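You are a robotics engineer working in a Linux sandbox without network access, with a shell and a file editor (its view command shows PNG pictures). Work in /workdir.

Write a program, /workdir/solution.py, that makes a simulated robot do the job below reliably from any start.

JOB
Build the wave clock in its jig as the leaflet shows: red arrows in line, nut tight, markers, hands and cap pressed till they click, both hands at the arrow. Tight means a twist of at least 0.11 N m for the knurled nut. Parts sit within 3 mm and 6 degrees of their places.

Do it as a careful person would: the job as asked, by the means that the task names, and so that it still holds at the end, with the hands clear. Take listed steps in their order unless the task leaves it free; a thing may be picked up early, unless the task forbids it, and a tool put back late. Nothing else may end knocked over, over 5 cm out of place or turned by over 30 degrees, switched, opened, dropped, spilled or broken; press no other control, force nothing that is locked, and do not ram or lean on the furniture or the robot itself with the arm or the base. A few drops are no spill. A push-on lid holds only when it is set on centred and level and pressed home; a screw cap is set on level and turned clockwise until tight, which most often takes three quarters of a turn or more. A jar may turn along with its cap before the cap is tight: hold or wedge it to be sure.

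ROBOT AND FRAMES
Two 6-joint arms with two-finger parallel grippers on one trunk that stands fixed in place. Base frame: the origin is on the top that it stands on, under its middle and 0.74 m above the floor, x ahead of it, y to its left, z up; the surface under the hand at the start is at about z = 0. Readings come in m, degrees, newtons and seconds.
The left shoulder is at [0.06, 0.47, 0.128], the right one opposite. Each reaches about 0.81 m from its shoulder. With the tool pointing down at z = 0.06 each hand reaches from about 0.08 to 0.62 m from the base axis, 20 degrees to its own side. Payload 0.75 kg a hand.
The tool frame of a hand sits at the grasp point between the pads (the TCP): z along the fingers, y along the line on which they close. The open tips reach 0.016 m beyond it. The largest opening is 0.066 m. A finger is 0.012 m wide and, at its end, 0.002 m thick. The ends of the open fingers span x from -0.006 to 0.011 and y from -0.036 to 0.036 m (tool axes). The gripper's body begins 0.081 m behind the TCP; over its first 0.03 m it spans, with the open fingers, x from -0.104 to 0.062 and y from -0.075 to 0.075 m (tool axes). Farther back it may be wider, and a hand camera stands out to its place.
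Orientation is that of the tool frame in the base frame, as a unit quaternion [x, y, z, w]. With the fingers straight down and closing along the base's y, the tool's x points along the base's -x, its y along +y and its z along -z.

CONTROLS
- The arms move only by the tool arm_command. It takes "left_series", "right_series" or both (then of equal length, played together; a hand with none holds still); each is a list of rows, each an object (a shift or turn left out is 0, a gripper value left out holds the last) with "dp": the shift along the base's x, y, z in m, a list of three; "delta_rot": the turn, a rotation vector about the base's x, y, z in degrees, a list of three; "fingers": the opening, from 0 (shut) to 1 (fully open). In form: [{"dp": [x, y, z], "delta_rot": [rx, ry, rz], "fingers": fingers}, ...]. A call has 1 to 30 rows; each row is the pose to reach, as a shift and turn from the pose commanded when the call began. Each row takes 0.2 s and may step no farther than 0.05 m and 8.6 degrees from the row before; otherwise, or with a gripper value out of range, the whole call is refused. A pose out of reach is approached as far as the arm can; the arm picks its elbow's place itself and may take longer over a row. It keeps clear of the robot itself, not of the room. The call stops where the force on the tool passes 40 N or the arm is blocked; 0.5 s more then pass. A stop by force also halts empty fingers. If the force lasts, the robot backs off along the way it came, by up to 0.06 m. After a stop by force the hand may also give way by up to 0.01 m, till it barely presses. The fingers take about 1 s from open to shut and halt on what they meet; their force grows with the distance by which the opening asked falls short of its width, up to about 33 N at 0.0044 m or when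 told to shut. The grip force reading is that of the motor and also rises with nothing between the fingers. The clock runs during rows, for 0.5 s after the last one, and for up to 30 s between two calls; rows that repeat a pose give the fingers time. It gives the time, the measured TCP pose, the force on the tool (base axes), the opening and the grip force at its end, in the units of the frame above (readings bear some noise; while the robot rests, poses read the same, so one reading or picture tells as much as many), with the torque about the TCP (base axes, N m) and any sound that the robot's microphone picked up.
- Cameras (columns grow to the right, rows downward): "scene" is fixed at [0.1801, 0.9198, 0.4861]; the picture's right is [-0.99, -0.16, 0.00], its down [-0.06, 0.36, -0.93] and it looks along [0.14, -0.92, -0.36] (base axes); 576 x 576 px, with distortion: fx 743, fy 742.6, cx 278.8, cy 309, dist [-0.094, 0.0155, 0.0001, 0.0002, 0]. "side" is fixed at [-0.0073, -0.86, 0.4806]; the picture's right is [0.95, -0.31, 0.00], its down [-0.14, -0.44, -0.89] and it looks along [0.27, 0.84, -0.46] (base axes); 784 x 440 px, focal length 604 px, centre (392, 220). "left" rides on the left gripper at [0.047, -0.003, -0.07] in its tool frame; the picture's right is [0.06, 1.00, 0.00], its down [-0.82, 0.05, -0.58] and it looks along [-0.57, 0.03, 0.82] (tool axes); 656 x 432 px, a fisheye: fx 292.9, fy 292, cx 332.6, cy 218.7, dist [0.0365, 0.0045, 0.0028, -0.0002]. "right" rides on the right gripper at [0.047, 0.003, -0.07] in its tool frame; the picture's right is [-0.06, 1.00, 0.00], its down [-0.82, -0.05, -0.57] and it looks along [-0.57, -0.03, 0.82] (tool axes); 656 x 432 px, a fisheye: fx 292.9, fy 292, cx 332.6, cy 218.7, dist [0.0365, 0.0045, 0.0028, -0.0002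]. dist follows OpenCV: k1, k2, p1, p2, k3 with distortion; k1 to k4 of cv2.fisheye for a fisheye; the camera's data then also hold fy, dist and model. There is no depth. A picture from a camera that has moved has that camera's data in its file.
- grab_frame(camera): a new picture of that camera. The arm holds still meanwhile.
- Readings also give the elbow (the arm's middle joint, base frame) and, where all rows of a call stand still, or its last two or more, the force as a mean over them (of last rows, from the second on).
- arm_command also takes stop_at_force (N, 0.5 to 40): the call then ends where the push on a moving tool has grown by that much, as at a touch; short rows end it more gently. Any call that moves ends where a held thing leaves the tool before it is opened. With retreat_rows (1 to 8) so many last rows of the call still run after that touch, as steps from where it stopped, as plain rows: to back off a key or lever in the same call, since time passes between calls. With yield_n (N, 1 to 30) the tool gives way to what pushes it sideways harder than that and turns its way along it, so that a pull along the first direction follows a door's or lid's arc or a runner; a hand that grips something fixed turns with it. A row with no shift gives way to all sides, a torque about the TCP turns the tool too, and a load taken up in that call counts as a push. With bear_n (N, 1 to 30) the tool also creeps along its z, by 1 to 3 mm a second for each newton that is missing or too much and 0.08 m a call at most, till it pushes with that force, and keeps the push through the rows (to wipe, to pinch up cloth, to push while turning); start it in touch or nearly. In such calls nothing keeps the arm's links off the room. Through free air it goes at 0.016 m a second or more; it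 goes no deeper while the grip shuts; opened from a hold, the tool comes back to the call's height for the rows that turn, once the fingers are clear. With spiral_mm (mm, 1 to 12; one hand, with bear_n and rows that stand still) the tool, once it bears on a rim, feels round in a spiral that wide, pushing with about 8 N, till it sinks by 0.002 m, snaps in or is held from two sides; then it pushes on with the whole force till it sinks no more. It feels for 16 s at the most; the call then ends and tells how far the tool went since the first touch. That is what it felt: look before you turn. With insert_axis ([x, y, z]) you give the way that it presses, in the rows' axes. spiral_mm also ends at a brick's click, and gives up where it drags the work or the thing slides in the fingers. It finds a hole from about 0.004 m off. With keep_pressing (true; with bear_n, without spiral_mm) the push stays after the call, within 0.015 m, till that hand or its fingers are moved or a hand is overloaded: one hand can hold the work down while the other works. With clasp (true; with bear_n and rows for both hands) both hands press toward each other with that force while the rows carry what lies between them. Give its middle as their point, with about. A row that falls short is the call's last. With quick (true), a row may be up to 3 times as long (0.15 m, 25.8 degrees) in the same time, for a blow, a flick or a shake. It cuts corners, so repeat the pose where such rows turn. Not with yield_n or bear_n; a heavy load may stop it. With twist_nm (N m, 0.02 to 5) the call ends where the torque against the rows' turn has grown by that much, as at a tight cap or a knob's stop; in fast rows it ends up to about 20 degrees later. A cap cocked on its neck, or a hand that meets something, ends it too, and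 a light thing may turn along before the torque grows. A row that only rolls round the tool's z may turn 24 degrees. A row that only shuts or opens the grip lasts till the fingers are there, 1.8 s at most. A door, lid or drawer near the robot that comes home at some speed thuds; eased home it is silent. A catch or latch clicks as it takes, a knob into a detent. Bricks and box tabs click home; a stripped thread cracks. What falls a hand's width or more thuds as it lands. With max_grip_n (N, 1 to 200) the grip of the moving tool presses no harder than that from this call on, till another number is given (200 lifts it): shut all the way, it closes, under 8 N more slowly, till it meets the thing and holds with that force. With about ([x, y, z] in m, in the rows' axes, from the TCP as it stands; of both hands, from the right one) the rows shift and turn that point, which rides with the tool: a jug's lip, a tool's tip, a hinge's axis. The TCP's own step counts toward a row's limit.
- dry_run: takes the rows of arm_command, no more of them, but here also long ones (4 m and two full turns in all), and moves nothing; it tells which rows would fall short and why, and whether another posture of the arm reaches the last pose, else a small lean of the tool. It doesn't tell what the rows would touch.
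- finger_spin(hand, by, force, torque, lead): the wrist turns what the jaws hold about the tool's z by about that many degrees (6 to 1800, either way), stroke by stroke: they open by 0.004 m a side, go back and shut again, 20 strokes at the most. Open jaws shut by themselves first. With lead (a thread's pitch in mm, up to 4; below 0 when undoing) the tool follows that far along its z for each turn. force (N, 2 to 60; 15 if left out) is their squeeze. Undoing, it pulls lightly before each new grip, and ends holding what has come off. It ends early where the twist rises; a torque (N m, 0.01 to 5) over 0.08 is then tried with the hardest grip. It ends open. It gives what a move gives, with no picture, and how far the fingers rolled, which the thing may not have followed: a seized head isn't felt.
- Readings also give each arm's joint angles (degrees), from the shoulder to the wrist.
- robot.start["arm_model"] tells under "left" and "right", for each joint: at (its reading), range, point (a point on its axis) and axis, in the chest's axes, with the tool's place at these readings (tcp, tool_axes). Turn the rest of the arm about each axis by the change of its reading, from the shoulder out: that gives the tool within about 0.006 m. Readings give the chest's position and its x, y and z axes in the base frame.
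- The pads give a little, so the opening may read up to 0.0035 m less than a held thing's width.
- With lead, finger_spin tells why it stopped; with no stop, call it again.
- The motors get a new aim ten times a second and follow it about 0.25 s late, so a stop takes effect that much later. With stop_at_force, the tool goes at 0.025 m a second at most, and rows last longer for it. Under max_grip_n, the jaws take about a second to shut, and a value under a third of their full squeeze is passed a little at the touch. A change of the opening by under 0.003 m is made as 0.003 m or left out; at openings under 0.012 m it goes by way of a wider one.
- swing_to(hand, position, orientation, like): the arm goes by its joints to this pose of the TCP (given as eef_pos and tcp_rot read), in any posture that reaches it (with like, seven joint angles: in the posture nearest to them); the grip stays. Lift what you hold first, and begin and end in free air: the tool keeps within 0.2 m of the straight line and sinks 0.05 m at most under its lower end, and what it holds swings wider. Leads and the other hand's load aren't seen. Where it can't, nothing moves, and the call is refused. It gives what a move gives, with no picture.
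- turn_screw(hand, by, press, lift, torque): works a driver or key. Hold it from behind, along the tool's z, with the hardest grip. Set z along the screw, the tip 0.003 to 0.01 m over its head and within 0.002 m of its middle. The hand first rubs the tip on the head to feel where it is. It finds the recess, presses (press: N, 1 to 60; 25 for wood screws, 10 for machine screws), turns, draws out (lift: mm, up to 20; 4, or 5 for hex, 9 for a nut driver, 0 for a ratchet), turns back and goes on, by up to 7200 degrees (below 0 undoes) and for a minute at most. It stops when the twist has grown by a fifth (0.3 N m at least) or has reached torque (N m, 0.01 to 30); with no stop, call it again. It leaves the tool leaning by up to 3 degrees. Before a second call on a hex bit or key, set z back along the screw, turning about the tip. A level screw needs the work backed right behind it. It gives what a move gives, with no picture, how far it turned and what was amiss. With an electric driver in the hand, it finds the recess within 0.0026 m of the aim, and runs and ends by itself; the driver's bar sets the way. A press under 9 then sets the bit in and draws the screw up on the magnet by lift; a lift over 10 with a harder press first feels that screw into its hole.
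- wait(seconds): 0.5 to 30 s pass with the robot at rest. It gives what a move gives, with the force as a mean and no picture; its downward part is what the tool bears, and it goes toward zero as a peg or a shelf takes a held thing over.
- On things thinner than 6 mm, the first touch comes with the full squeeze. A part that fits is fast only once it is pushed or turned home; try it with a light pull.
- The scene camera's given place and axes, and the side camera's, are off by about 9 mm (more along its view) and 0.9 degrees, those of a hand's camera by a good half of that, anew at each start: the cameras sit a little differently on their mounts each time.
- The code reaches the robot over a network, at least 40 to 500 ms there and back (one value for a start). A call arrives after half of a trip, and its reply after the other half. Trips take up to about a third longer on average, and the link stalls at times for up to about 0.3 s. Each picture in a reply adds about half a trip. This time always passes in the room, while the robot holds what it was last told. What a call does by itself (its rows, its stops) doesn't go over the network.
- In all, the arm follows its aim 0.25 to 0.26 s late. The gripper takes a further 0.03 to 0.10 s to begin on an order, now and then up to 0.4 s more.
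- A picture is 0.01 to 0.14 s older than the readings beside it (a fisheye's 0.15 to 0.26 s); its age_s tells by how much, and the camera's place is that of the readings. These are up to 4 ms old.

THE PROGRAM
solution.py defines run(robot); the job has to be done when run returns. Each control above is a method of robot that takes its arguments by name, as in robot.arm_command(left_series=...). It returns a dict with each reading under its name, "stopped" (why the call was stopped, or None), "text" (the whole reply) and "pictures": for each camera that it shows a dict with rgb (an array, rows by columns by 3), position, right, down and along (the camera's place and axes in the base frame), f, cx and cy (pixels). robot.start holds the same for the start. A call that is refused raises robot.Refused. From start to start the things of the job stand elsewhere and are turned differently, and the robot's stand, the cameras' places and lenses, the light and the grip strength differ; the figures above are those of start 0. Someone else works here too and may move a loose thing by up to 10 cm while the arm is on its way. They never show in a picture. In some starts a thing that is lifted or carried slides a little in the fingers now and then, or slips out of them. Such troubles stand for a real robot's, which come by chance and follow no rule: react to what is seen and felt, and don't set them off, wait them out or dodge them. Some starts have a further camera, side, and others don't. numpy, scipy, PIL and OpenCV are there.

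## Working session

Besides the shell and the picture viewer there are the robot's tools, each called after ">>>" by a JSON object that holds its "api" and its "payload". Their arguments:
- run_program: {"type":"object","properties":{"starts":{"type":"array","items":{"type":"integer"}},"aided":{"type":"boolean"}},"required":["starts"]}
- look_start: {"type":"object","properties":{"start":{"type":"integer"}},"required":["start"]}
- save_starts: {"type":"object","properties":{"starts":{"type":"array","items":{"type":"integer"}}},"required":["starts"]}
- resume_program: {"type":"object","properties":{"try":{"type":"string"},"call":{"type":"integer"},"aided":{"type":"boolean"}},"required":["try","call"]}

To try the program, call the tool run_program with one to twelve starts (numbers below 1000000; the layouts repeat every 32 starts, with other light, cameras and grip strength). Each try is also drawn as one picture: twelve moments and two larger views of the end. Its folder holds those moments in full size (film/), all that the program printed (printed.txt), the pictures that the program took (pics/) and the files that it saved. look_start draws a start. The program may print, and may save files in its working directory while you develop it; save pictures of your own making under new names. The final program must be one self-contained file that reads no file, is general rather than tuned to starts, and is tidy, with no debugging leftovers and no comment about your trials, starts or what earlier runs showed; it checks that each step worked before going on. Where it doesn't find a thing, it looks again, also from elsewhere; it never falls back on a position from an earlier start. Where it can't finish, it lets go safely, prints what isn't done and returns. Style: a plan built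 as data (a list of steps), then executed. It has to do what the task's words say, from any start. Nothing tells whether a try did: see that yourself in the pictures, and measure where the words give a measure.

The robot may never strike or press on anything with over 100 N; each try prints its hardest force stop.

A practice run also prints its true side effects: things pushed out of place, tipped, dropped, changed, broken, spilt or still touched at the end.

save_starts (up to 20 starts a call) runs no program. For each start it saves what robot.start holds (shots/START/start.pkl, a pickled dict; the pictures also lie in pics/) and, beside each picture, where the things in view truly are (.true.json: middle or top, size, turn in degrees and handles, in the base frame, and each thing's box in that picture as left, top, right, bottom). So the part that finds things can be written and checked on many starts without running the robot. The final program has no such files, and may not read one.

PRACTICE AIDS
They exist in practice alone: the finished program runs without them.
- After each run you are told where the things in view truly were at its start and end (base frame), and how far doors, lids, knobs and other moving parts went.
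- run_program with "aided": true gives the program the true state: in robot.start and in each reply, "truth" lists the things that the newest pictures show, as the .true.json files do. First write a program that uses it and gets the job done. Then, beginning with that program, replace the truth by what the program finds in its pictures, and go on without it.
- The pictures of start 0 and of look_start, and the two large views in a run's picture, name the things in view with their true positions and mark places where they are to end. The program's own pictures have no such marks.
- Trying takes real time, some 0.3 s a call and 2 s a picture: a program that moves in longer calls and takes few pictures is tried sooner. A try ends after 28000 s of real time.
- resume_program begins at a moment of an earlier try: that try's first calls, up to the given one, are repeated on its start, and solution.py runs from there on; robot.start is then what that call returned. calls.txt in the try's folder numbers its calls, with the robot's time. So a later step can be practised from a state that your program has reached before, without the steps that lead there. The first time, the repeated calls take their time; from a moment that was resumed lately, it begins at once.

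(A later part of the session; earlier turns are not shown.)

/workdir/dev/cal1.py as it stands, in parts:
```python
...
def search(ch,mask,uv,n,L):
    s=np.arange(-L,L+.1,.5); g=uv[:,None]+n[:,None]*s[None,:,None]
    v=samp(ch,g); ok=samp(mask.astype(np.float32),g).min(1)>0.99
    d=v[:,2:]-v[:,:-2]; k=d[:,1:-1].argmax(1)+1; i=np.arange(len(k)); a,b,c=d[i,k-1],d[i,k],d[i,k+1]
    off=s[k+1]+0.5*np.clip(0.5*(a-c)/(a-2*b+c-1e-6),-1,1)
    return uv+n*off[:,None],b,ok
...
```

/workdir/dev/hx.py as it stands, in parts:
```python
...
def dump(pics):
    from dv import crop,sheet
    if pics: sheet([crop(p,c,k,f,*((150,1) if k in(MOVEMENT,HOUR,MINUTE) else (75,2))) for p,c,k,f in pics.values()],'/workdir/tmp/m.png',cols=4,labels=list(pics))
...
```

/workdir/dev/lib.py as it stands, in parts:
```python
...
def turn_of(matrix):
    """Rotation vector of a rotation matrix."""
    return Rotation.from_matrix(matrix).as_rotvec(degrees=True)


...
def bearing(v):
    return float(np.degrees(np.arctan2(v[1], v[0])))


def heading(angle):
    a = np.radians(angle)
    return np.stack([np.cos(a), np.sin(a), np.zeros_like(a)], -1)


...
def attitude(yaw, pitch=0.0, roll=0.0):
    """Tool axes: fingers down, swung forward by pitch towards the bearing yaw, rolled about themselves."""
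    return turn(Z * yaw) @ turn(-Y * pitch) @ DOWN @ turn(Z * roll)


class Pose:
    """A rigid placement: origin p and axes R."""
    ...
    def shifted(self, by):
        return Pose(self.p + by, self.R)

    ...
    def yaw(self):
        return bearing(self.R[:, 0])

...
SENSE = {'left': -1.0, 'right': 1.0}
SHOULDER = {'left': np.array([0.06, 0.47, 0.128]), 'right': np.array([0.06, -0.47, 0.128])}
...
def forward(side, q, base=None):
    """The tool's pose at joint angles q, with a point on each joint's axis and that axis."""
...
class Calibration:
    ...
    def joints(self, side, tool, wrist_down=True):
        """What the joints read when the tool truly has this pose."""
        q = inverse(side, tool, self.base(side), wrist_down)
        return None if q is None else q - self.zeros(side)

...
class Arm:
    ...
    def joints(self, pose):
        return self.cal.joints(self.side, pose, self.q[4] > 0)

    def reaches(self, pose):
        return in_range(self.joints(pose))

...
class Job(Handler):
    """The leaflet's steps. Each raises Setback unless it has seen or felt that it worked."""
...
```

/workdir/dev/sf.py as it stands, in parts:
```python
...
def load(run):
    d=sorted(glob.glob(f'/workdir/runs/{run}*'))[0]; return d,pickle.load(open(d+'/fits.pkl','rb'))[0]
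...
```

View /workdir/tmp/m0.png

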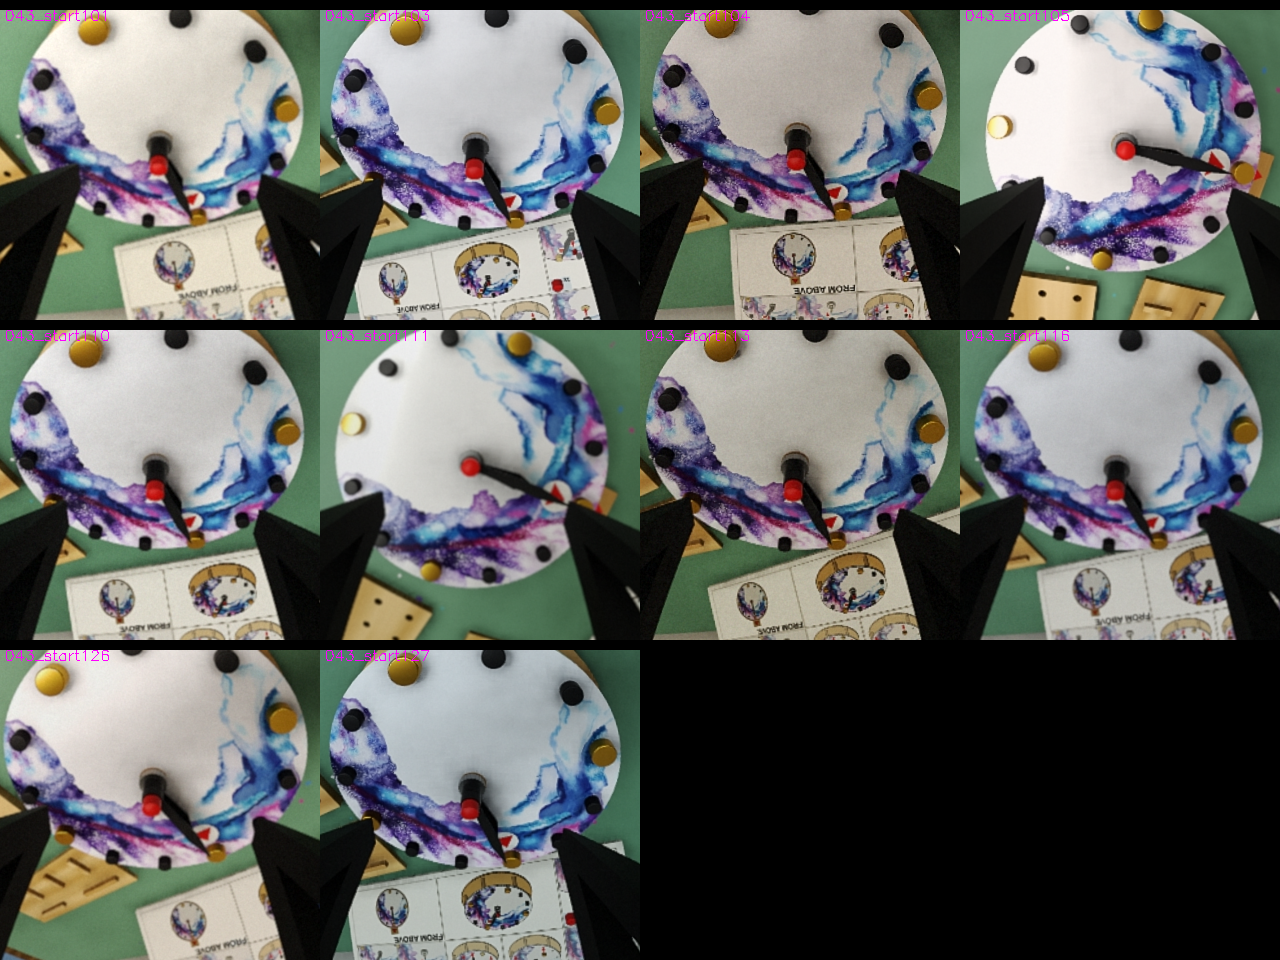

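View /workdir/tmp/m.png

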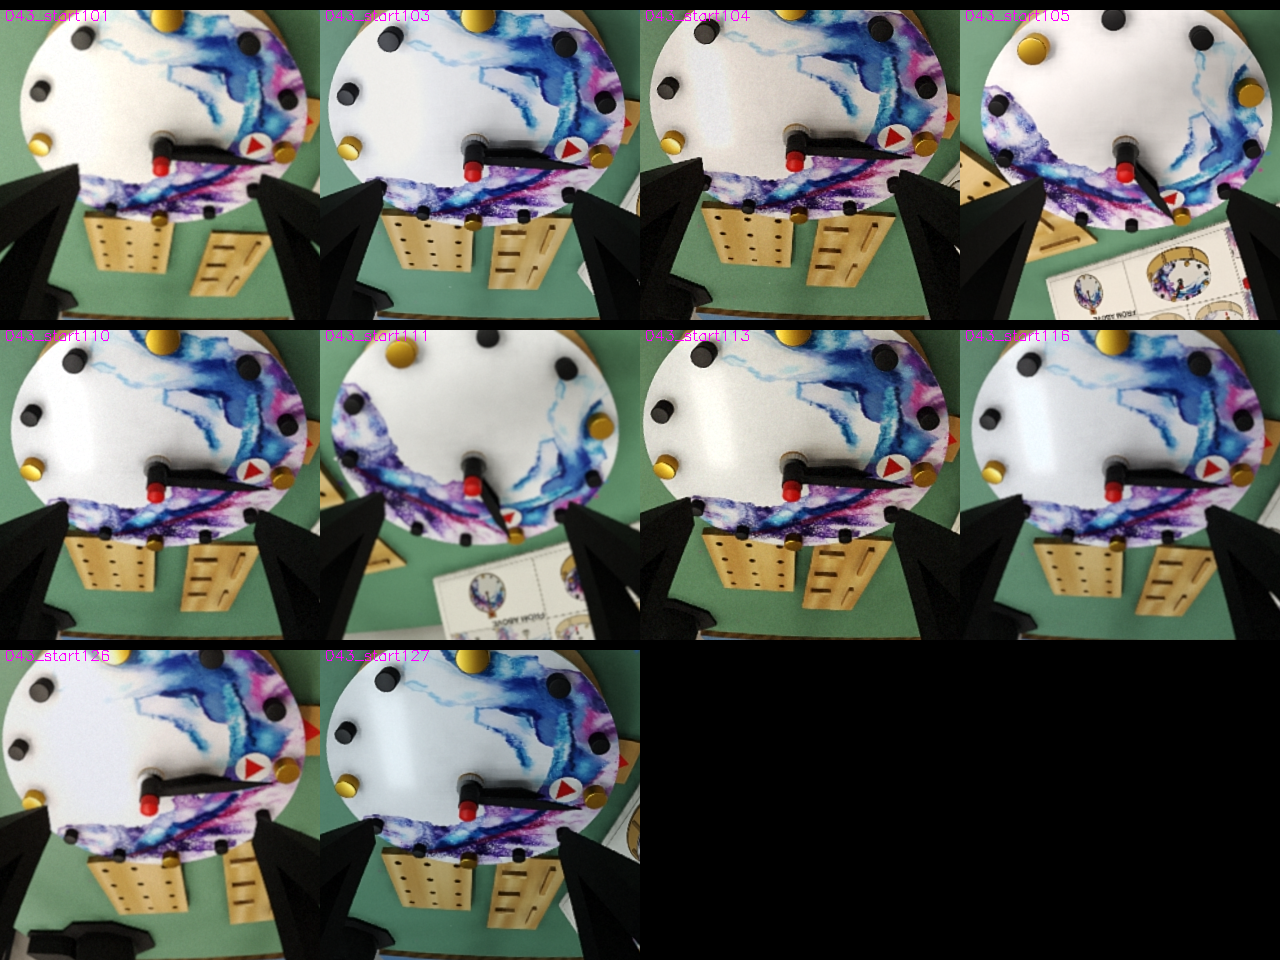

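```bash
cd /workdir/runs; for d in 042_start*; do echo "== $d"; grep -n "sight_dial\|STEP 9\|STEP 11\|STEP 12\|STEP 13\|STEP 25\|STEP 28\|fit refit dial_shape\|fit_movement shaft" $d/log.txt | python3 -c "
import sys,re
out=[]
for l in sys.stdin:
    m=re.search(r'STEP (\d+)',l)
    if m: out.append('|S'+m.group(1)); continue
    y=re.search(r'yaw(-?[\d.]+)',l); s=re.search(r'sup ([\d.]+)',l); p=re.search(r'-> \[\s*(\S+)\s+(\S+)\s+(\S+)\]',l)
    if 'sight_dial' in l and float(s.group(1))>0.5: out.append('d'+y.group(1))
    elif 'refit' in l and float(s.group(1))>0.6 and abs(float(y.group(1)))<9: out.append(y.group(1))
# drop doubles
o=[x for i,x in enumerate(out) if not(x[0]=='d' and i+1<len(out) and out[i+1][0]=='d' and i%2==0)]
print(' '.join(o))
"; grep "jig yaw" $d/log.txt | tail -1 | sed 's/.*dial/dial/'; done
```

```text
== 042_start32
d0.6 d0.2 d0.5 d0.4 d0.3 d0.2 d0.4 d0.3 |S9 0.4 |S11 0.4 |S12 0.3 -1.3 |S13 -1.3 -1.3 -0.8 -1.4 -0.6 -1.5 -1.6 -1.0 -0.4 1.1 1.3 1.3 |S25 1.4 1.1 1.2 0.2 0.2 0.2 |S28 0.1
dial [348.7, 53.4, 55.0] yaw0.2 tilt0.0 jig yaw 0.6 cpu0.4
== 042_start33
-8.7 d-0.3 d-0.1 d-0.1 d-0.1 d0.0 d0.0 d0.1 d0.1 d0.1 d0.1 d-0.0 d-0.0 |S9 0.0 |S11 0.0 |S12 0.1 1.5 |S13 1.5 1.9 1.9 2.5 2.7 2.1 2.2 2.2 2.7 2.8 2.9 3.1 |S25 4.0 3.6 3.5 2.9 2.9 2.9 |S28 2.9
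dial [354.4, 48.7, 55.0] yaw2.9 tilt0.0 jig yaw -0.1 cpu0.4
== 042_start43
d-0.2 d-0.2 d-0.3 d-0.3 d-0.3 |S9 -0.1 |S11 -0.1 |S12 -0.4 -1.5 |S13 -1.4 -1.4 -1.6 -1.6 -1.6 -1.5 -1.7 -0.7 -0.3 -0.4 -0.4 |S25 1.0 -0.2 -0.2 -0.1 -0.1 -0.2 -0.2 |S28 -0.2
dial [299.1, 97.5, 55.0] yaw-0.2 tilt0.0 jig yaw -0.1 cpu0.4
== 042_start50
d-0.1 d0.0 d0.2 d0.2 d0.1 d0.1 d0.1 d0.0 d0.2 |S9 0.2 |S11 0.3 |S12 0.2 0.3 |S13 0.2 0.8 0.5 0.1 0.4 1.3 1.2 1.6 1.2 1.4 1.4 |S25 2.6 1.7 1.7 1.4 1.5 1.4 |S28 1.5
dial [298.3, 102.4, 55.0] yaw1.4 tilt0.0 jig yaw 0.1 cpu0.5
== 042_start57
d-1.0 d-0.9 d-0.6 d-0.9 d-1.0 |S9 -0.9 |S11 -0.9 |S12 -0.9 0.8 |S13 0.8 1.1 1.2 1.2 2.2 1.0 0.7 0.5 1.1 1.7 2.3 2.7 |S25 3.3 2.1 2.0 2.1 2.1 2.1 |S28 2.0
dial [346.5, 46.1, 55.0] yaw2.1 tilt0.0 jig yaw -0.7 cpu0.4
== 042_start58
d-0.1 d0.4 d0.1 d0.2 d0.2 d0.2 d-0.1 |S9 -0.1 |S11 -0.1 |S12 -0.3 -1.0 |S13 -1.0 -0.4 -0.6 -0.2 0.3 0.0 0.1 -0.0 0.1 0.9 1.7 1.7 |S25 1.8 0.6 0.6 0.6 0.6 0.6 |S28 0.6
dial [352.7, 46.9, 55.0] yaw0.6 tilt0.0 jig yaw -0.1 cpu0.4
== 042_start59
d0.6 d0.7 d0.2 d0.5 d0.5 d0.5 d0.3 |S9 0.3 |S11 0.4 |S12 0.3 -0.7 |S13 -0.6 0.4 0.2 0.4 0.1 -0.9 -0.9 -0.4 -6.5 1.7 1.2 |S25 0.7 0.6 0.5 0.6 0.6 0.6 |S28 0.6
dial [351.5, 0.7, 55.0] yaw0.6 tilt0.0 jig yaw 0.4 cpu0.4
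== 042_start67
d-0.4 d-0.1 d-0.2 d-0.2 d-0.2 d-0.0 d-0.2 d-0.1 d-0.1 |S9 0.1 |S11 0.0 |S12 -0.0 -1.3 |S13 -1.2 -1.1 -1.2 -1.5 -0.7 -0.8 -1.4 -1.5 0.4 1.0 1.0 |S25 1.0 -0.0 -0.1 0.0 0.0 0.0 |S28 -0.0
dial [349.5, 51.3, 55.0] yaw0.0 tilt0.0 jig yaw -0.0 cpu0.5
== 042_start77
-1.9 d0.4 d0.2 d0.4 d0.3 d0.2 d0.2 |S9 0.3 |S11 0.3 |S12 0.1 -0.0 |S13 0.1 -0.1 -0.2 -0.4 -0.5 0.8 -0.1 1.0 0.9 2.1 1.7 2.1 |S25 2.3 1.2 1.1 1.2 1.3 1.1 |S28 1.2
dial [299.1, 100.5, 55.0] yaw1.1 tilt0.0 jig yaw 0.2 cpu0.5
== 042_start93
d0.4 d-0.3 d-0.4 d-0.1 d-0.2 d-0.1 d-0.3 d-0.2 |S9 -0.0 |S11 -0.0 |S12 -0.1 1.0 |S13 1.1 1.3 1.1 1.9 2.2 1.3 0.9 1.0 1.7 3.3 3.3 3.5 |S25 3.7 2.4 2.4 2.3 2.3 2.3 2.4 |S28 2.3
dial [346.5, 46.3, 55.0] yaw2.4 tilt0.0 jig yaw -0.4 cpu0.6
```

```bash
cd /workdir/runs; grep -h "Setback" 03[6-9]_*/printed.txt 04*/printed.txt | sed 's/^#[0-9]* //; s/\[.*\]//' | sort | uniq -c | sort -rn | head -50; echo; grep -l "slipped" */printed.txt; grep -h -i "left the tool\|leaves the tool\|thud" */log.txt | cut -c1-200 | head -20; ls -d 03[6-9]_* 04* | wc -l
```

```text
     14 Setback: the hour hand does not find its way in.
     12 Setback: the minute hand is not seen in its place.
     11 Setback: the minute hand does not find its way in.
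      8 Setback: the dial is not where it should be.
      6 Setback: the red cap has not gone in.
      6 Setback: the minute hand lies where no hand can take it.
      6 Setback: the left arm was stopped: out of reach.
      6 Setback: the left arm has no clear way to .
      6 Setback: the hour hand does not point at the arrow.
      4 Setback: the small marker does not find its way in.
      4 Setback: the right arm has no clear way to .
      4 Setback: the minute hand has not clicked home.
      4 Setback: the large marker does not find its way in.
      4 Setback: the jig could not be cleared.
      4 Setback: the hour hand lies where no hand can take it.
      4 Setback: the hour hand is not seen on the shaft.
      4 Setback: the fingers have lost the nut.
      4 Setback: the dial was not found.
      3 Setback: the small marker is no longer where it was seen.
      3 Setback: the rubber washer does not sit on its seat.
      3 Setback: the large marker is no longer where it was seen.
      3 Setback: the brass washer does not go over the shaft.
      2 Setback: the nut is not down on its washer.
      1 Setback: the small marker was not gripped.
      1 Setback: the rubber washer does not go over the shaft.
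      1 Setback: the right arm was stopped: stopped in row 11 (right hand): the held thing left the tool; the commanded pose is now the measured one.
      1 Setback: the right arm was stopped: out of reach.
      1 Setback: the red cap was not gripped.
      1 Setback: the red cap does not find its way in.
      1 Setback: the minute hand is no longer where it was seen.
      1 Setback: the large marker has not clicked home.
      1 Setback: the hour hand is no longer where it was seen.
      1 Setback: the brass washer does not sit on its seat.
      1 Setback: no hand can bring the small marker to its place.

#305   NOTE left stopped in row 10 (left hand): the held thing left the tool; the commanded pose is now the measured one ['stopped in row 10 (left hand): the held thing left the tool; the commanded po
#318   NOTE left stopped in row 25 (left hand): the held thing left the tool; the commanded pose is now the measured one ['stopped in row 25 (left hand): the held thing left the tool; the commanded po
#330   NOTE left stopped in row 9 (left hand): the held thing left the tool; the commanded pose is now the measured one ['stopped in row 9 (left hand): the held thing left the tool; the commanded pose
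#343   NOTE left stopped in row 10 (left hand): the held thing left the tool; the commanded pose is now the measured one ['stopped in row 10 (left hand): the held thing left the tool; the commanded po
#353   NOTE left stopped in row 9 (left hand): the held thing left the tool; the commanded pose is now the measured one ['stopped in row 9 (left hand): the held thing left the tool; the commanded pose
#366   NOTE left stopped in row 9 (left hand): the held thing left the tool; the commanded pose is now the measured one ['stopped in row 9 (left hand): the held thing left the tool; the commanded pose
#378   NOTE left stopped in row 9 (left hand): the held thing left the tool; the commanded pose is now the measured one ['stopped in row 9 (left hand): the held thing left the tool; the commanded pose
#389   NOTE left stopped in row 8 (left hand): the held thing left the tool; the commanded pose is now the measured one ['stopped in row 8 (left hand): the held thing left the tool; the commanded pose
#399   NOTE left stopped in row 11 (left hand): the held thing left the tool; the commanded pose is now the measured one ['stopped in row 11 (left hand): the held thing left the tool; the commanded po
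#410   NOTE left stopped in row 9 (left hand): the held thing left the tool; the commanded pose is now the measured one ['stopped in row 9 (left hand): the held thing left the tool; the commanded pose
#120   NOTE right stopped in row 11 (right hand): the held thing left the tool; the commanded pose is now the measured one ['stopped in row 11 (right hand): the held thing left the tool; the commanded
#120 PRINT Setback: the right arm was stopped: stopped in row 11 (right hand): the held thing left the tool; the commanded pose is now the measured one.
#487   NOTE left None ['heard: thud'] at [117.9, 64.7, 115.8] w 0.0657
59
```

```bash
cd /workdir/runs; grep -l "left the tool" */log.txt */printed.txt; grep -l thud */log.txt; d=$(grep -l "Setback: the right arm was stopped: stopped in row 11" */log.txt); echo $d; grep -n -B8 -A22 "PRINT Setback: the right arm was stopped: stopped in row 11" $d | cut -c1-190; cat $(dirname $d)/printed.txt | cut -c1-200
```

```text
027_start6/log.txt
039_start34/log.txt
039_start34/printed.txt
039_start52/log.txt
039_start34/log.txt
13-#78 STEP 3 parts found
14-#108   survey {} cpu8.7
15-#108 STEP 4 movement in the pocket
16-#112   examine clock movement 0.93 [253.9, -384.0, -0.3] yaw-120.8 tilt0.2 d [0.0, 0.2, -0.0]
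17-#112   plan_move clock movement [253.9, -384.0, -0.3] yaw-120.8 tilt0.2 right gripyaw  lean 20/20 depth 0.5 to jig [301.9, 101.0, 31.5] yaw0.1 tilt0.0 q [ 44. -15. 153. -33.  41.  97.] [ 
18-#114   fit take clock movement d [0.5, 0.0, -0.0] [-0.   0.   0.1] sup 0.87/268 -> [254.5, -383.9, -0.3] yaw-120.7 tilt0.2
19-#117   take w 0.055 cpu0.2
20-#120   NOTE right stopped in row 11 (right hand): the held thing left the tool; the commanded pose is now the measured one ['stopped in row 11 (right hand): the held thing left the tool; 
21:#120 PRINT Setback: the right arm was stopped: stopped in row 11 (right hand): the held thing left the tool; the commanded pose is now the measured one.
22-#120 RECOVER
23-#150   survey {'small marker': 1} cpu5.3
24-#156   examine clock movement 0.89 [247.7, -273.1, -0.2] yaw-84.4 tilt0.2 d [0.1, 0.5, 0.1]
25-#156   plan_move clock movement [247.7, -273.1, -0.2] yaw-84.4 tilt0.2 jig NONE cpu0.1
26-#156   plan_move clock movement [247.7, -273.1, -0.2] yaw-84.4 tilt0.2 right gripyaw  lean 0/0 depth 6.0 to table [130.0, 30.0, 0.0] yaw-105.0 tilt0.0 q [ 48.   1. 134.  -2.  46. -48.] [8
27-#158   fit take clock movement d [0.1, 0.1, 0.0] [ 0.  -0.   0.2] sup 0.79/256 -> [247.8, -273.0, -0.2] yaw-84.2 tilt0.2
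28-#161   take w 0.055 cpu0.2
29-#163   fit measure_load clock movement d [0.2, 0.0, 0.1] [0.1 0.  0.1] sup 0.69/248 -> [0.2, 0.0, 0.1]
30-#165   let_go [129.9, 30.6, 0.5] yaw-104.7 tilt0.1 miss [-0.1, 0.6, 0.5]
31-#172   examine clock movement 0.88 [129.9, 30.4, -0.1] yaw-104.9 tilt0.2 d [-0.1, 0.4, -0.1]
32-#172   plan_move clock movement [129.9, 30.4, -0.1] yaw-104.9 tilt0.2 left gripyaw  lean 0/0 depth 2.5 to jig [301.9, 101.0, 31.5] yaw0.1 tilt0.0 q [ 81.  27.  93.  -0.  61. -27.] [57. 23
33-#175   fit take clock movement d [-0.2, 0.3, 0.0] [ 0.  -0.  -0.2] sup 0.72/199 -> [129.7, 30.7, -0.1] yaw-105.1 tilt0.2
34-#181   take w 0.055 cpu0.3
35-#183   fit measure_load clock movement d [-0.1, 0.1, 0.3] [-0.   0.2  0.1] sup 0.75/212 -> [-0.1, 0.1, 0.3]
36-#183   fit refit jig_shape d [-0.0, 0.0, 0.3] [-0.  -0.  -0.1] sup 0.61/57 -> [301.9, 101.1, 0.3] yaw-0.0 tilt0.0
37-#188   let_go [301.3, 101.8, 32.7] yaw-0.0 tilt0.3 miss [-0.6, 0.8, 1.2]
38-#195   fit fit_movement shaft d [-0.2, 0.6, 0.3] [0.6 0.1 0. ] sup 0.89/77 -> [301.8, 101.6, 30.3] yaw-0.0 tilt0.6
39-#195   fit fit_movement shaft d [-0.2, 0.6, -4.5] [0.6 0.1 0. ] sup 0.88/77 -> [301.7, 101.7, 30.5] yaw-0.0 tilt0.7
40-#195   fit fit_movement shaft d [0.1, -0.4, 0.1] [ 0. -0.  0.] sup 0.86/73 -> [301.8, 101.3, 30.1] yaw-0.0 tilt0.0
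41-#195 STEP 5 rubber washer on the shaft
42-#200   fit refit board_shape d [0.1, -0.0, 0.0] [0.  0.  0.2] sup 0.96/113 -> [393.6, -211.3, 0.0] yaw-93.6 tilt0.0
43-#200   examine minute hand 0.77 [425.8, -113.0, 16.0] yaw-93.9 tilt0.3 d [0.4, 0.4, -0.0]
#120 Setback: the right arm was stopped: stopped in row 11 (right hand): the held thing left the tool; the commanded pose is now the measured one.
#607 Setback: the hour hand does not find its way in.
#619 Setback: the hour hand does not find its way in.
#854 Setback: the minute hand does not find its way in.
#867 Setback: the minute hand does not find its way in.
#903 Setback: the minute hand does not find its way in.
#915 Setback: the minute hand does not find its way in.
#1066 Setback: the minute hand is not seen in its place.
#1072 Setback: the minute hand is not seen in its place.
#1078 Setback: the minute hand is not seen in its place.
#1084 Setback: the minute hand is not seen in its place.
#1090 Setback: the minute hand is not seen in its place.
#1096 Setback: the minute hand is not seen in its place.
gave up at 28 clock looked over
```

```bash
cd /workdir/runs; for d in $(grep -l "no longer where" 03*/log.txt 04*/log.txt); do echo "== $d"; grep -n "plan_move\|no longer where" $d | grep -B1 -A1 "no longer where" | grep -v "^--" | cut -c1-130; done
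```

```text
== 033_start28/log.txt
195:#464   plan_move large marker [37.5, -79.7, 5.8] yaw-0.0 tilt0.0 right lean 10/10 depth 2.5 to dial [158.9, 50.0, 55.0] yaw179
197:#467 PRINT Setback: the large marker is no longer where it was seen.
202:#486   plan_move large marker [105.2, -25.9, 8.7] yaw24.4 tilt90.0 dial NONE cpu0.1
306:#618   plan_move small marker [130.0, -20.5, 10.1] yaw-0.0 tilt180.0 right lean 50/40 depth -0.5 to table [119.8, -76.3, 6.9] 
308:#620 PRINT Setback: the small marker is no longer where it was seen.
311:#627   plan_move small marker [128.5, -21.1, 6.0] yaw0.0 tilt0.0 right lean 0/0 depth 3.5 to dial [208.7, -34.4, 55.0] yaw76.0
== 033_start6/log.txt
194:#471   plan_move large marker [115.2, -74.7, 5.9] yaw0.0 tilt0.1 left lean 5/5 depth 3.5 to dial [354.2, 145.7, 55.0] yaw-44.8
196:#474 PRINT Setback: the large marker is no longer where it was seen.
200:#494   plan_move large marker [72.2, -14.2, 6.1] yaw-49.7 tilt44.0 dial NONE cpu0.1
== 035_start10/log.txt
133:#449   plan_move small marker [437.1, -64.6, 5.7] yaw-0.0 tilt0.0 right gripyaw  lean 5/5 depth 3.5 to dial [384.8, -45.4, 55.
135:#451 PRINT Setback: the small marker is no longer where it was seen.
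139:#472   plan_move small marker [486.0, -114.1, 6.6] yaw126.2 tilt90.0 dial NONE cpu0.1
== 035_start5/log.txt
55:#181   plan_move small marker [355.0, 2.3, 11.9] yaw0.0 tilt0.0 right gripyaw  lean 20/20 depth 0.5 to rack [358.7, -139.0, 13.
57:#183 PRINT Setback: the small marker is no longer where it was seen.
62:#194   plan_move small marker [355.0, 2.1, 11.9] yaw-0.0 tilt0.0 right gripyaw  lean 20/20 depth 0.5 to rack [358.7, -139.0, 13
64:#196 PRINT Setback: the small marker is no longer where it was seen.
69:#207   plan_move small marker [355.2, 2.1, 11.8] yaw0.0 tilt0.1 right gripyaw  lean 20/20 depth 0.5 to rack [358.7, -139.0, 13.
71:#209 PRINT Setback: the small marker is no longer where it was seen.
76:#220   plan_move small marker [355.2, 2.3, 11.7] yaw0.0 tilt0.1 right gripyaw  lean 20/20 depth 0.5 to rack [358.7, -139.0, 13.
78:#222 PRINT Setback: the small marker is no longer where it was seen.
== 036_start21/log.txt
422:#950   plan_move minute hand [115.4, -76.2, 0.2] yaw-104.8 tilt0.1 left gripyaw [-1.0, 0.0, 0.09] lean 5/5 depth 2.5 to dial [
424:#953 PRINT Setback: the minute hand is no longer where it was seen.
429:#964   plan_move minute hand [73.4, -113.2, 0.1] yaw-109.6 tilt0.3 left gripyaw [-0.98, 0.0, 0.17] lean 10/10 depth 1.5 to dia
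== 037_start49/log.txt
335:#744   plan_move small marker [114.2, -76.1, 5.9] yaw-0.0 tilt0.0 left gripyaw  lean 5/5 depth 3.5 to dial [428.2, 97.8, 55.0]
337:#747 PRINT Setback: the small marker is no longer where it was seen.
341:#767   plan_move small marker [181.2, -42.3, 6.6] yaw41.3 tilt90.0 dial NONE cpu0.1
== 037_start55/log.txt
121:#379   plan_move large marker [197.6, -71.0, 5.8] yaw0.0 tilt0.1 left gripyaw  lean 15/15 depth 2.5 to dial [446.8, 43.2, 55.0
123:#382 PRINT Setback: the large marker is no longer where it was seen.
130:#402   plan_move large marker [264.1, -90.1, 10.1] yaw-0.0 tilt180.0 dial NONE cpu0.1
== 039_start52/log.txt
116:#393   plan_move hour hand [114.2, 74.7, 0.3] yaw-89.8 tilt0.2 left gripyaw [-1.0, 0.0, 0.0] lean 0/0 depth 2.5 to dial [352.7
118:#395 trial setback the hour hand is no longer where it was seen
122:#412   plan_move hour hand [84.7, 134.9, 0.0] yaw-92.8 tilt0.1 left gripyaw [-1.0, 0.0, 0.0] lean 0/0 depth 2.5 to dial [352.7
== 040_start60/log.txt
62:#173   plan_move small marker [338.4, 30.3, 11.9] yaw0.0 tilt0.0 right gripyaw  lean 15/15 depth 4.5 to rack [228.1, -171.0, 13
64:#176 PRINT Setback: the small marker is no longer where it was seen.
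70:#188   plan_move small marker [364.5, 58.8, 12.7] yaw-130.4 tilt89.9 rack NONE cpu0.4
== 041_start61/log.txt
186:#572   plan_move small marker [339.6, -94.2, 6.7] yaw-79.3 tilt90.0 right gripyaw  lean 5/5 depth 4.5 to table [113.7, -79.8, 
188:#574 PRINT Setback: the small marker is no longer where it was seen.
193:#585   plan_move small marker [399.0, -82.9, 6.7] yaw-69.0 tilt90.0 dial NONE cpu0.1
== 042_start67/log.txt
346:#838   plan_move hour hand [115.5, -76.6, 0.3] yaw-75.1 tilt0.1 left gripyaw [-0.92, 0.38, 0.08] lean 5/5 depth 1.5 to dial [3
348:#841 PRINT Setback: the hour hand is no longer where it was seen.
352:#861   plan_move hour hand [179.2, -106.8, 0.1] yaw-64.6 tilt0.1 left gripyaw [-0.91, 0.38, 0.16] lean 10/10 depth 1.5 to dial
```

```bash
cd /workdir/runs; for k in "rubber washer" "brass washer" "knurled nut"; do echo "== $k"; grep -H "plan_move $k" 03[4-9]*/log.txt 04*/log.txt | python3 -c "
import sys,re
for l in sys.stdin:
    m=re.search(r'\[\s*(-?[\d.]+),?\s+(-?[\d.]+),?\s+(-?[\d.]+)\]',l)
    if abs(float(m.group(3))-16)>2: print(l[:200].rstrip())
"; done
```

```text
== rubber washer
== brass washer
== knurled nut
```

```bash
cd /workdir/runs; ls -d *_start27 *_start59 *_start91 2>/dev/null; sed -n 1,400p 042_start59/log.txt | grep -n -A3 "^#10[4-9]\|^#11[0-9]\|^#12[0-9]" | cut -c1-330 | head -30; sed -n 104,128p 042_start59/calls.txt; cat ../dev/hx.py | head -40; grep -h "would meet" 03[7-9]*/log.txt 04*/log.txt | cut -c1-260
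```

```text
042_start59
14:#104   survey {} cpu11.4
15:#104 DONE 3 clock 257.6
16:#104 STEP 4 movement in the pocket
17:#108   examine clock movement 0.91 [227.5, -430.0, -0.1] yaw-160.8 tilt0.2 d [0.1, 0.1, 0.1]
18:#108   plan_move clock movement [227.5, -430.0, -0.1] yaw-160.8 tilt0.2 right gripyaw  lean 0/0 depth 2.5 to jig [351.8, 2.0, 31.5] yaw0.3 tilt0.0 q [ 13. -19. 154.  -1.  47.  81.] [ 59.  47.  50.  -1.  84. -34.] cpu1.2
19:#110   NOTE right None ["right hand out of reach, approached as far as the arm can: row 1 (row 1: the arm would meet the robot's body; short by 0.014 m and 0.0 degrees)"] at [229.0, -433.0, 55.1] w 0.0659
20:#110 PRINT Setback: the right arm was stopped: out of reach.
21:#110 RECOVER
22:#114   examine clock movement 0.04 [227.8, -432.4, -0.3] yaw-71.1 tilt0.0 d [0.3, -2.4, -0.2]
23:#127   examine clock movement 0.93 [251.3, -509.8, -0.3] yaw-179.6 tilt0.2 d [-0.1, 0.2, -0.1]
24:#127   plan_move clock movement [251.3, -509.8, -0.3] yaw-179.6 tilt0.2 right gripyaw  lean 0/0 depth 2.5 to jig [351.8, 2.0, 31.5] yaw0.3 tilt0.0 q [-13. -15. 150.  -1.  46.  75.] [ 59.  47.  50.  -1.  84. -34.] cpu1.0
25:#129   fit take clock movement d [0.3, -0.0, -0.0] [0.  0.  0.2] sup 0.86/236 -> [251.6, -509.8, -0.3] yaw-179.5 tilt0.2
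26-#135   take w 0.0549 cpu0.2
27-#140   fit measure_load clock movement d [0.2, -0.0, -4.5] [-0.1  0.7  0. ] sup 0.68/185 -> [0.2, -0.0, -4.5]
28-#140   fit refit jig_shape d [0.1, -0.2, 0.2] [-0.  -0.  -0.1] sup 0.56/53 -> [351.9, 1.8, 0.2] yaw0.1 tilt0.0
104 257.7 s grab_frame
105 270.7 s arm_command
106 270.8 s grab_frame
107 276.6 s arm_command
108 276.7 s grab_frame
109 284.8 s arm_command
110 285.6 s arm_command
111 290.5 s arm_command
112 290.6 s grab_frame
113 296.4 s arm_command
114 296.5 s grab_frame
115 302.4 s arm_command
116 302.5 s grab_frame
117 307.9 s arm_command
118 308.0 s grab_frame
119 314.8 s arm_command
120 316.8 s arm_command
121 316.9 s grab_frame
122 322.2 s arm_command
123 322.4 s grab_frame
124 326.9 s arm_command
125 327.0 s grab_frame
126 332.4 s arm_command
127 332.5 s grab_frame
128 336.7 s arm_command
# practice harness
import sys,time,pickle,os
from lib import *
import lib
class Rec:
    def __init__(s,r,n=0): s.r=r; s.start=r.start; s.n=n; s.Refused=r.Refused; s.f=open('replies.txt','w')
    def __getattr__(s,name):
        def f(**k):
            o=getattr(s.r,name)(**k); s.n+=1
            if name!='grab_frame':
                opts={a:b for a,b in k.items() if 'series' not in a}; s.f.write(f'#{s.n} {name} {opts} {[len(b) for a,b in k.items() if "series" in a]}\n{o["text"]}\n'); s.f.flush()
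            return o
        return f
def save(name,robot,state,arms):
    for a in arms.values(): a.robot=None
    for p in arms['left'].cal.pictures: p.forget()
    pickle.dump((robot.n,state),open(f'ck_{name}.pkl','wb'))
    for a in arms.values(): a.robot=robot
    print('checkpoint',name,'call',robot.n)
def load(path,robot):
    n,state=pickle.load(open(path,'rb')); return Rec(robot,n),state
TOUR=[(0.2,-22,0,0),(0.2,10,70,-20),(0.2,5,-70,20),(0.18,25,0,35),(0.2,-10,100,40),(0.17,20,-20,-40)]
def calibrate(A,cal):
    L,R=A['left'],A['right']
    for a in A.values():
        a.go(Pose([0.33,SHOULDER[a.side][1]*0.9,0.24],attitude(0,-15,0)),opening=0.066,rest=2)
        for w in (0.066,0.018):
            a.fingers(w,5); cal.absorb(a.look(),['fingers'])
        a.fingers(0.066,2)
    def first(p,kind,region):
        pose,sc=spot_landmark(cal,[p],kind,lambda c:(c[...,0]>region[0])&(c[...,0]<region[1])&(c[...,1]>region[2])&(c[...,1]<region[3]))
        if kind in BOARDS: cal.add_landmark(kind,partial(board_shape,kind),pose); cal.absorb(p,[kind]); return
        pose=fit_shape(partial(dial_shape,hours=(),centre=False) if kind=='dial' else partial(jig_shape,turned=False),pose,(20,20,.01,.01,.01,.01),[(p,cal.camera(p))],0.02).pose
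        yaw=spot_arrow(cal,[p],pose.p+Z*0.006*(kind=='jig'),0.07 if kind=='dial' else 0.13); print(kind,sc,pose.p,yaw)
        cal.add_landmark(kind,dial_shape if kind=='dial' else jig_shape,level(pose.p,yaw)); cal.absorb(p,[kind],8)
    def tour(a,T,names,views):
        for v in views:
            g=a.view_of(T,*v)
            if g.p[2]<0.11: g=g.shifted(Z*(0.11-g.p[2]))
            if g.p[0]>0.45 or g([-0.1,0,-0.08])[0]>0.56 or norm(g.p[:2])<0.22 or a.way(a.pose,g) is None: continue
#198   NOTE left None ["left hand out of reach, approached as far as the arm can: row 4 (row 4: the arm would meet the robot's body; short by 0.004 m and 0.0 degrees)"] at [263.9, 482.8, 73.5] w 0.0053
#225   NOTE left None ["left hand out of reach, approached as far as the arm can: row 4 (row 4: the arm would meet the robot's body; short by 0.006 m and 0.0 degrees)"] at [255.1, 208.8, 82.4] w 0.0658
#227   NOTE left None ["left hand out of reach, approached as far as the arm can: row 1 (row 1: the arm would meet the robot's body; short by 0.005 m and 0.0 degrees)"] at [254.7, 209.3, 82.3] w 0.0658
#110   NOTE right None ["right hand out of reach, approached as far as the arm can: row 1 (row 1: the arm would meet the robot's body; short by 0.014 m and 0.0 degrees)"] at [229.0, -433.0, 55.1] w 0.0659
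```

```bash
cd /workdir; cat dev/x_dry.py; grep -l "dry_run" runs/*/calls.txt | head; d=$(dirname $(grep -l "dry_run" runs/*/calls.txt | tail -1)); ls $d; head -c 2500 $d/printed.txt; grep -A3 -m3 "dry_run" $d/replies.txt | cut -c1-700; python3 - <<'E'
import json,glob,numpy as np
for k in range(32):
    f=sorted(glob.glob(f'/workdir/shots/{k}/pics/*.true.json'))
    seen={}
    for x in f:
        d=json.load(open(x))
        for t in (d if isinstance(d,list) else d.get('things',d)):
            if isinstance(t,dict) and 'movement' in str(t.get('name')): seen=t
    if seen:
        m=np.array(seen['middle']); r=np.hypot(m[0]-.06,m[1]+.47)
        if r<0.25: print(k,m,round(r,3))
E
```

```text
from lib import *
import pickle
def run(robot):
    job=Job(robot); arm=job.left; S=SHOULDER['left']; out=[]
    for j1 in (-50,0,35):
      for rel in range(-120,121,15):
        for roll in (90,-90):
            b=-j1
            poses=[]
            for r in np.r_[0.42,np.arange(0.33,0.09,-0.01)]:
                R=attitude(b+rel,80,roll); w=S*[1,1,0]+r*heading(b)
                p=w+0.2*R[:,2]; p[2]=0.0665
                poses.append(Pose(p,R))
            q0=arm.joints(poses[0])
            if not in_range(q0): continue
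            pre=[forward('left',arm.q+(q0-arm.q)*f)[0] for f in (0.25,0.5,0.75)]
            pre=[p.shifted(Z*max(0,0.12-p.p[2])) for p in pre]
            c=arm.command
            rows=[{'dp':(p.p-c.p).tolist(),'delta_rot':turn_of(p.R@c.R.T).tolist()} for p in pre+poses]
            try: r=robot.dry_run(left_series=rows); t=r['text']
            except robot.Refused as e: t='REF '+str(e)
            out.append((j1,rel,roll,[(p.p,p.R) for p in poses],t))
    pickle.dump(out,open('dry.pkl','wb')); print(len(out)); print(out[3][:3],out[3][4][:900])
runs/003_start0/calls.txt
runs/038_start0/calls.txt
calls.txt
dry.pkl
film
film.png
pics
printed.txt
solution.py
96
(-50, -105, -90) left hand would fall short: row 24, 25, 26, 27, 28 (row 24: the arm would meet the robot's body; short by 0.012 m and 0.0 degrees; no clear posture reaches the last pose from here; it does with the tool turned by [8.0, 8.0, -10.0] degrees about the base axes)grep: runs/038_start0/replies.txt: No such file or directory
Traceback (most recent call last):
  File "<stdin>", line 10, in <module>
KeyError: 'middle'
```

```bash
cd /workdir; cp solution.py tmp/solution_043.py; cat > dev/x_dry2.py <<'E'
from lib import *
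import pickle
def run(robot):
    job=Job(robot); out=[]
    def probe(arm,tag,poses):
        poses=[p for p in poses if arm.reaches(p)]
        if len(poses)<6: return
        q0=arm.joints(poses[0])
        pre=[forward(arm.side,arm.q+(q0-arm.q)*f)[0] for f in (0.33,0.66)]
        pre=[p.shifted(Z*max(0,0.12-p.p[2])) for p in pre]
        c=arm.command
        rows=[{'dp':(p.p-c.p).tolist(),'delta_rot':turn_of(p.R@c.R.T).tolist()} for p in pre+poses]
        try: t=robot.dry_run(**{arm.side+'_series':rows})['text']
        except robot.Refused as e: t='REF '+str(e)
        out.append((tag,arm.side,[(p.p,p.R) for p in poses],t))
    rng=np.random.default_rng(1)
    for k in range(260):
        arm=job.right if k%4 else job.left
        b=rng.uniform(-50,85)*SENSE[arm.side]; yaw=rng.uniform(-60,60); pitch=rng.uniform(-45,35)*(k%3>0); roll=rng.uniform(-160,160); z=rng.choice([0.018,0.025,0.045,0.07,0.11,0.16])
        R=attitude(b+yaw,pitch,roll)
        probe(arm,('foot',b,yaw,pitch,roll,z),[Pose(SHOULDER[arm.side]*[1,1,0]+r*heading(b)+Z*z,R) for r in np.r_[0.32,np.arange(0.24,0.08,-0.006)]])
    for k in range(200):
        arm=job.right if k%2 else job.left
        b=rng.uniform(-110,40)*SENSE[arm.side]; yaw=rng.uniform(-60,60); pitch=rng.uniform(-30,45)*(k%3>0); roll=rng.uniform(-160,160); z=rng.choice([0.018,0.025,0.045,0.07,0.11,0.16])
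        R=attitude(bearing(0.1*heading(b)-SHOULDER[arm.side])+yaw,pitch,roll)
        probe(arm,('trunk',b,yaw,pitch,roll,z),[Pose(r*heading(b)+Z*z,R) for r in np.r_[0.26,np.arange(0.2,0.04,-0.006)]])
    pickle.dump(out,open('dry.pkl','wb')); print(len(out))
E
cat > solution.py <<'E'
import sys; sys.path.insert(0,'/workdir/dev')
from x_dry2 import run
E
```

```text
(no output)
```

>>> {"api": "run_program", "payload": {"starts": [27]}}

```text
start 27: the program ran to its end; ended at 144 s after 440 calls; force stops 0; side effects: none; picture: runs/044_start27/film.png
truly, at the start (base frame, m): clock movement middle [0.213, -0.434, 0.027], turned 109.0 degrees; poured clock dial middle [0.348, 0.311, 0.043], turned -137.0 degrees; rubber washer middle [0.411, -0.169, 0.018], turned -88.0 degrees; brass washer middle [0.413, -0.229, 0.017], turned -88.0 degrees; knurled nut middle [0.414, -0.289, 0.019], turned -88.0 degrees; large hour marker middle [0.229, -0.104, 0.008], turned 130.0 degrees; large hour marker middle [0.252, -0.22, 0.014], turned -90.0 degrees; large hour marker middle [0.149, -0.251, 0.008], turned -9.0 degrees; large hour marker middle [0.128, -0.206, 0.008], turned 20.0 degrees; small hour marker middle [0.292, -0.18, 0.014], turned -90.0 degrees; small hour marker middle [0.292, -0.22, 0.014], turned -90.0 degrees; small hour marker middle [0.292, -0.26, 0.014], turned -90.0 degrees; small hour marker middle [0.292, -0.3, 0.014], turned -90.0 degrees; small hour marker middle [0.43, -0.092, 0.008], turned -56.0 degrees; small hour marker middle [0.332, -0.22, 0.014], turned -90.0 degrees; small hour marker middle [0.36, -0.276, 0.008], turned -151.0 degrees
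truly, at the end (base frame, m): clock movement middle [0.213, -0.434, 0.027], turned 109.0 degrees; poured clock dial middle [0.348, 0.311, 0.043], turned -137.0 degrees; rubber washer middle [0.411, -0.169, 0.018], turned -88.0 degrees; brass washer middle [0.413, -0.229, 0.017], turned -88.0 degrees; knurled nut middle [0.414, -0.289, 0.019], turned -88.0 degrees; large hour marker middle [0.229, -0.104, 0.008], turned 130.0 degrees; large hour marker middle [0.252, -0.22, 0.014], turned -90.0 degrees; large hour marker middle [0.149, -0.251, 0.008], turned -9.0 degrees; large hour marker middle [0.128, -0.206, 0.008], turned 20.0 degrees; small hour marker middle [0.292, -0.18, 0.014], turned -90.0 degrees; small hour marker middle [0.292, -0.22, 0.014], turned -90.0 degrees; small hour marker middle [0.292, -0.26, 0.014], turned -90.0 degrees; small hour marker middle [0.292, -0.3, 0.014], turned -90.0 degrees; small hour marker middle [0.43, -0.092, 0.008], turned -56.0 degrees; small hour marker middle [0.332, -0.22, 0.014], turned -90.0 degrees; small hour marker middle [0.36, -0.276, 0.008], turned -151.0 degrees
440
```

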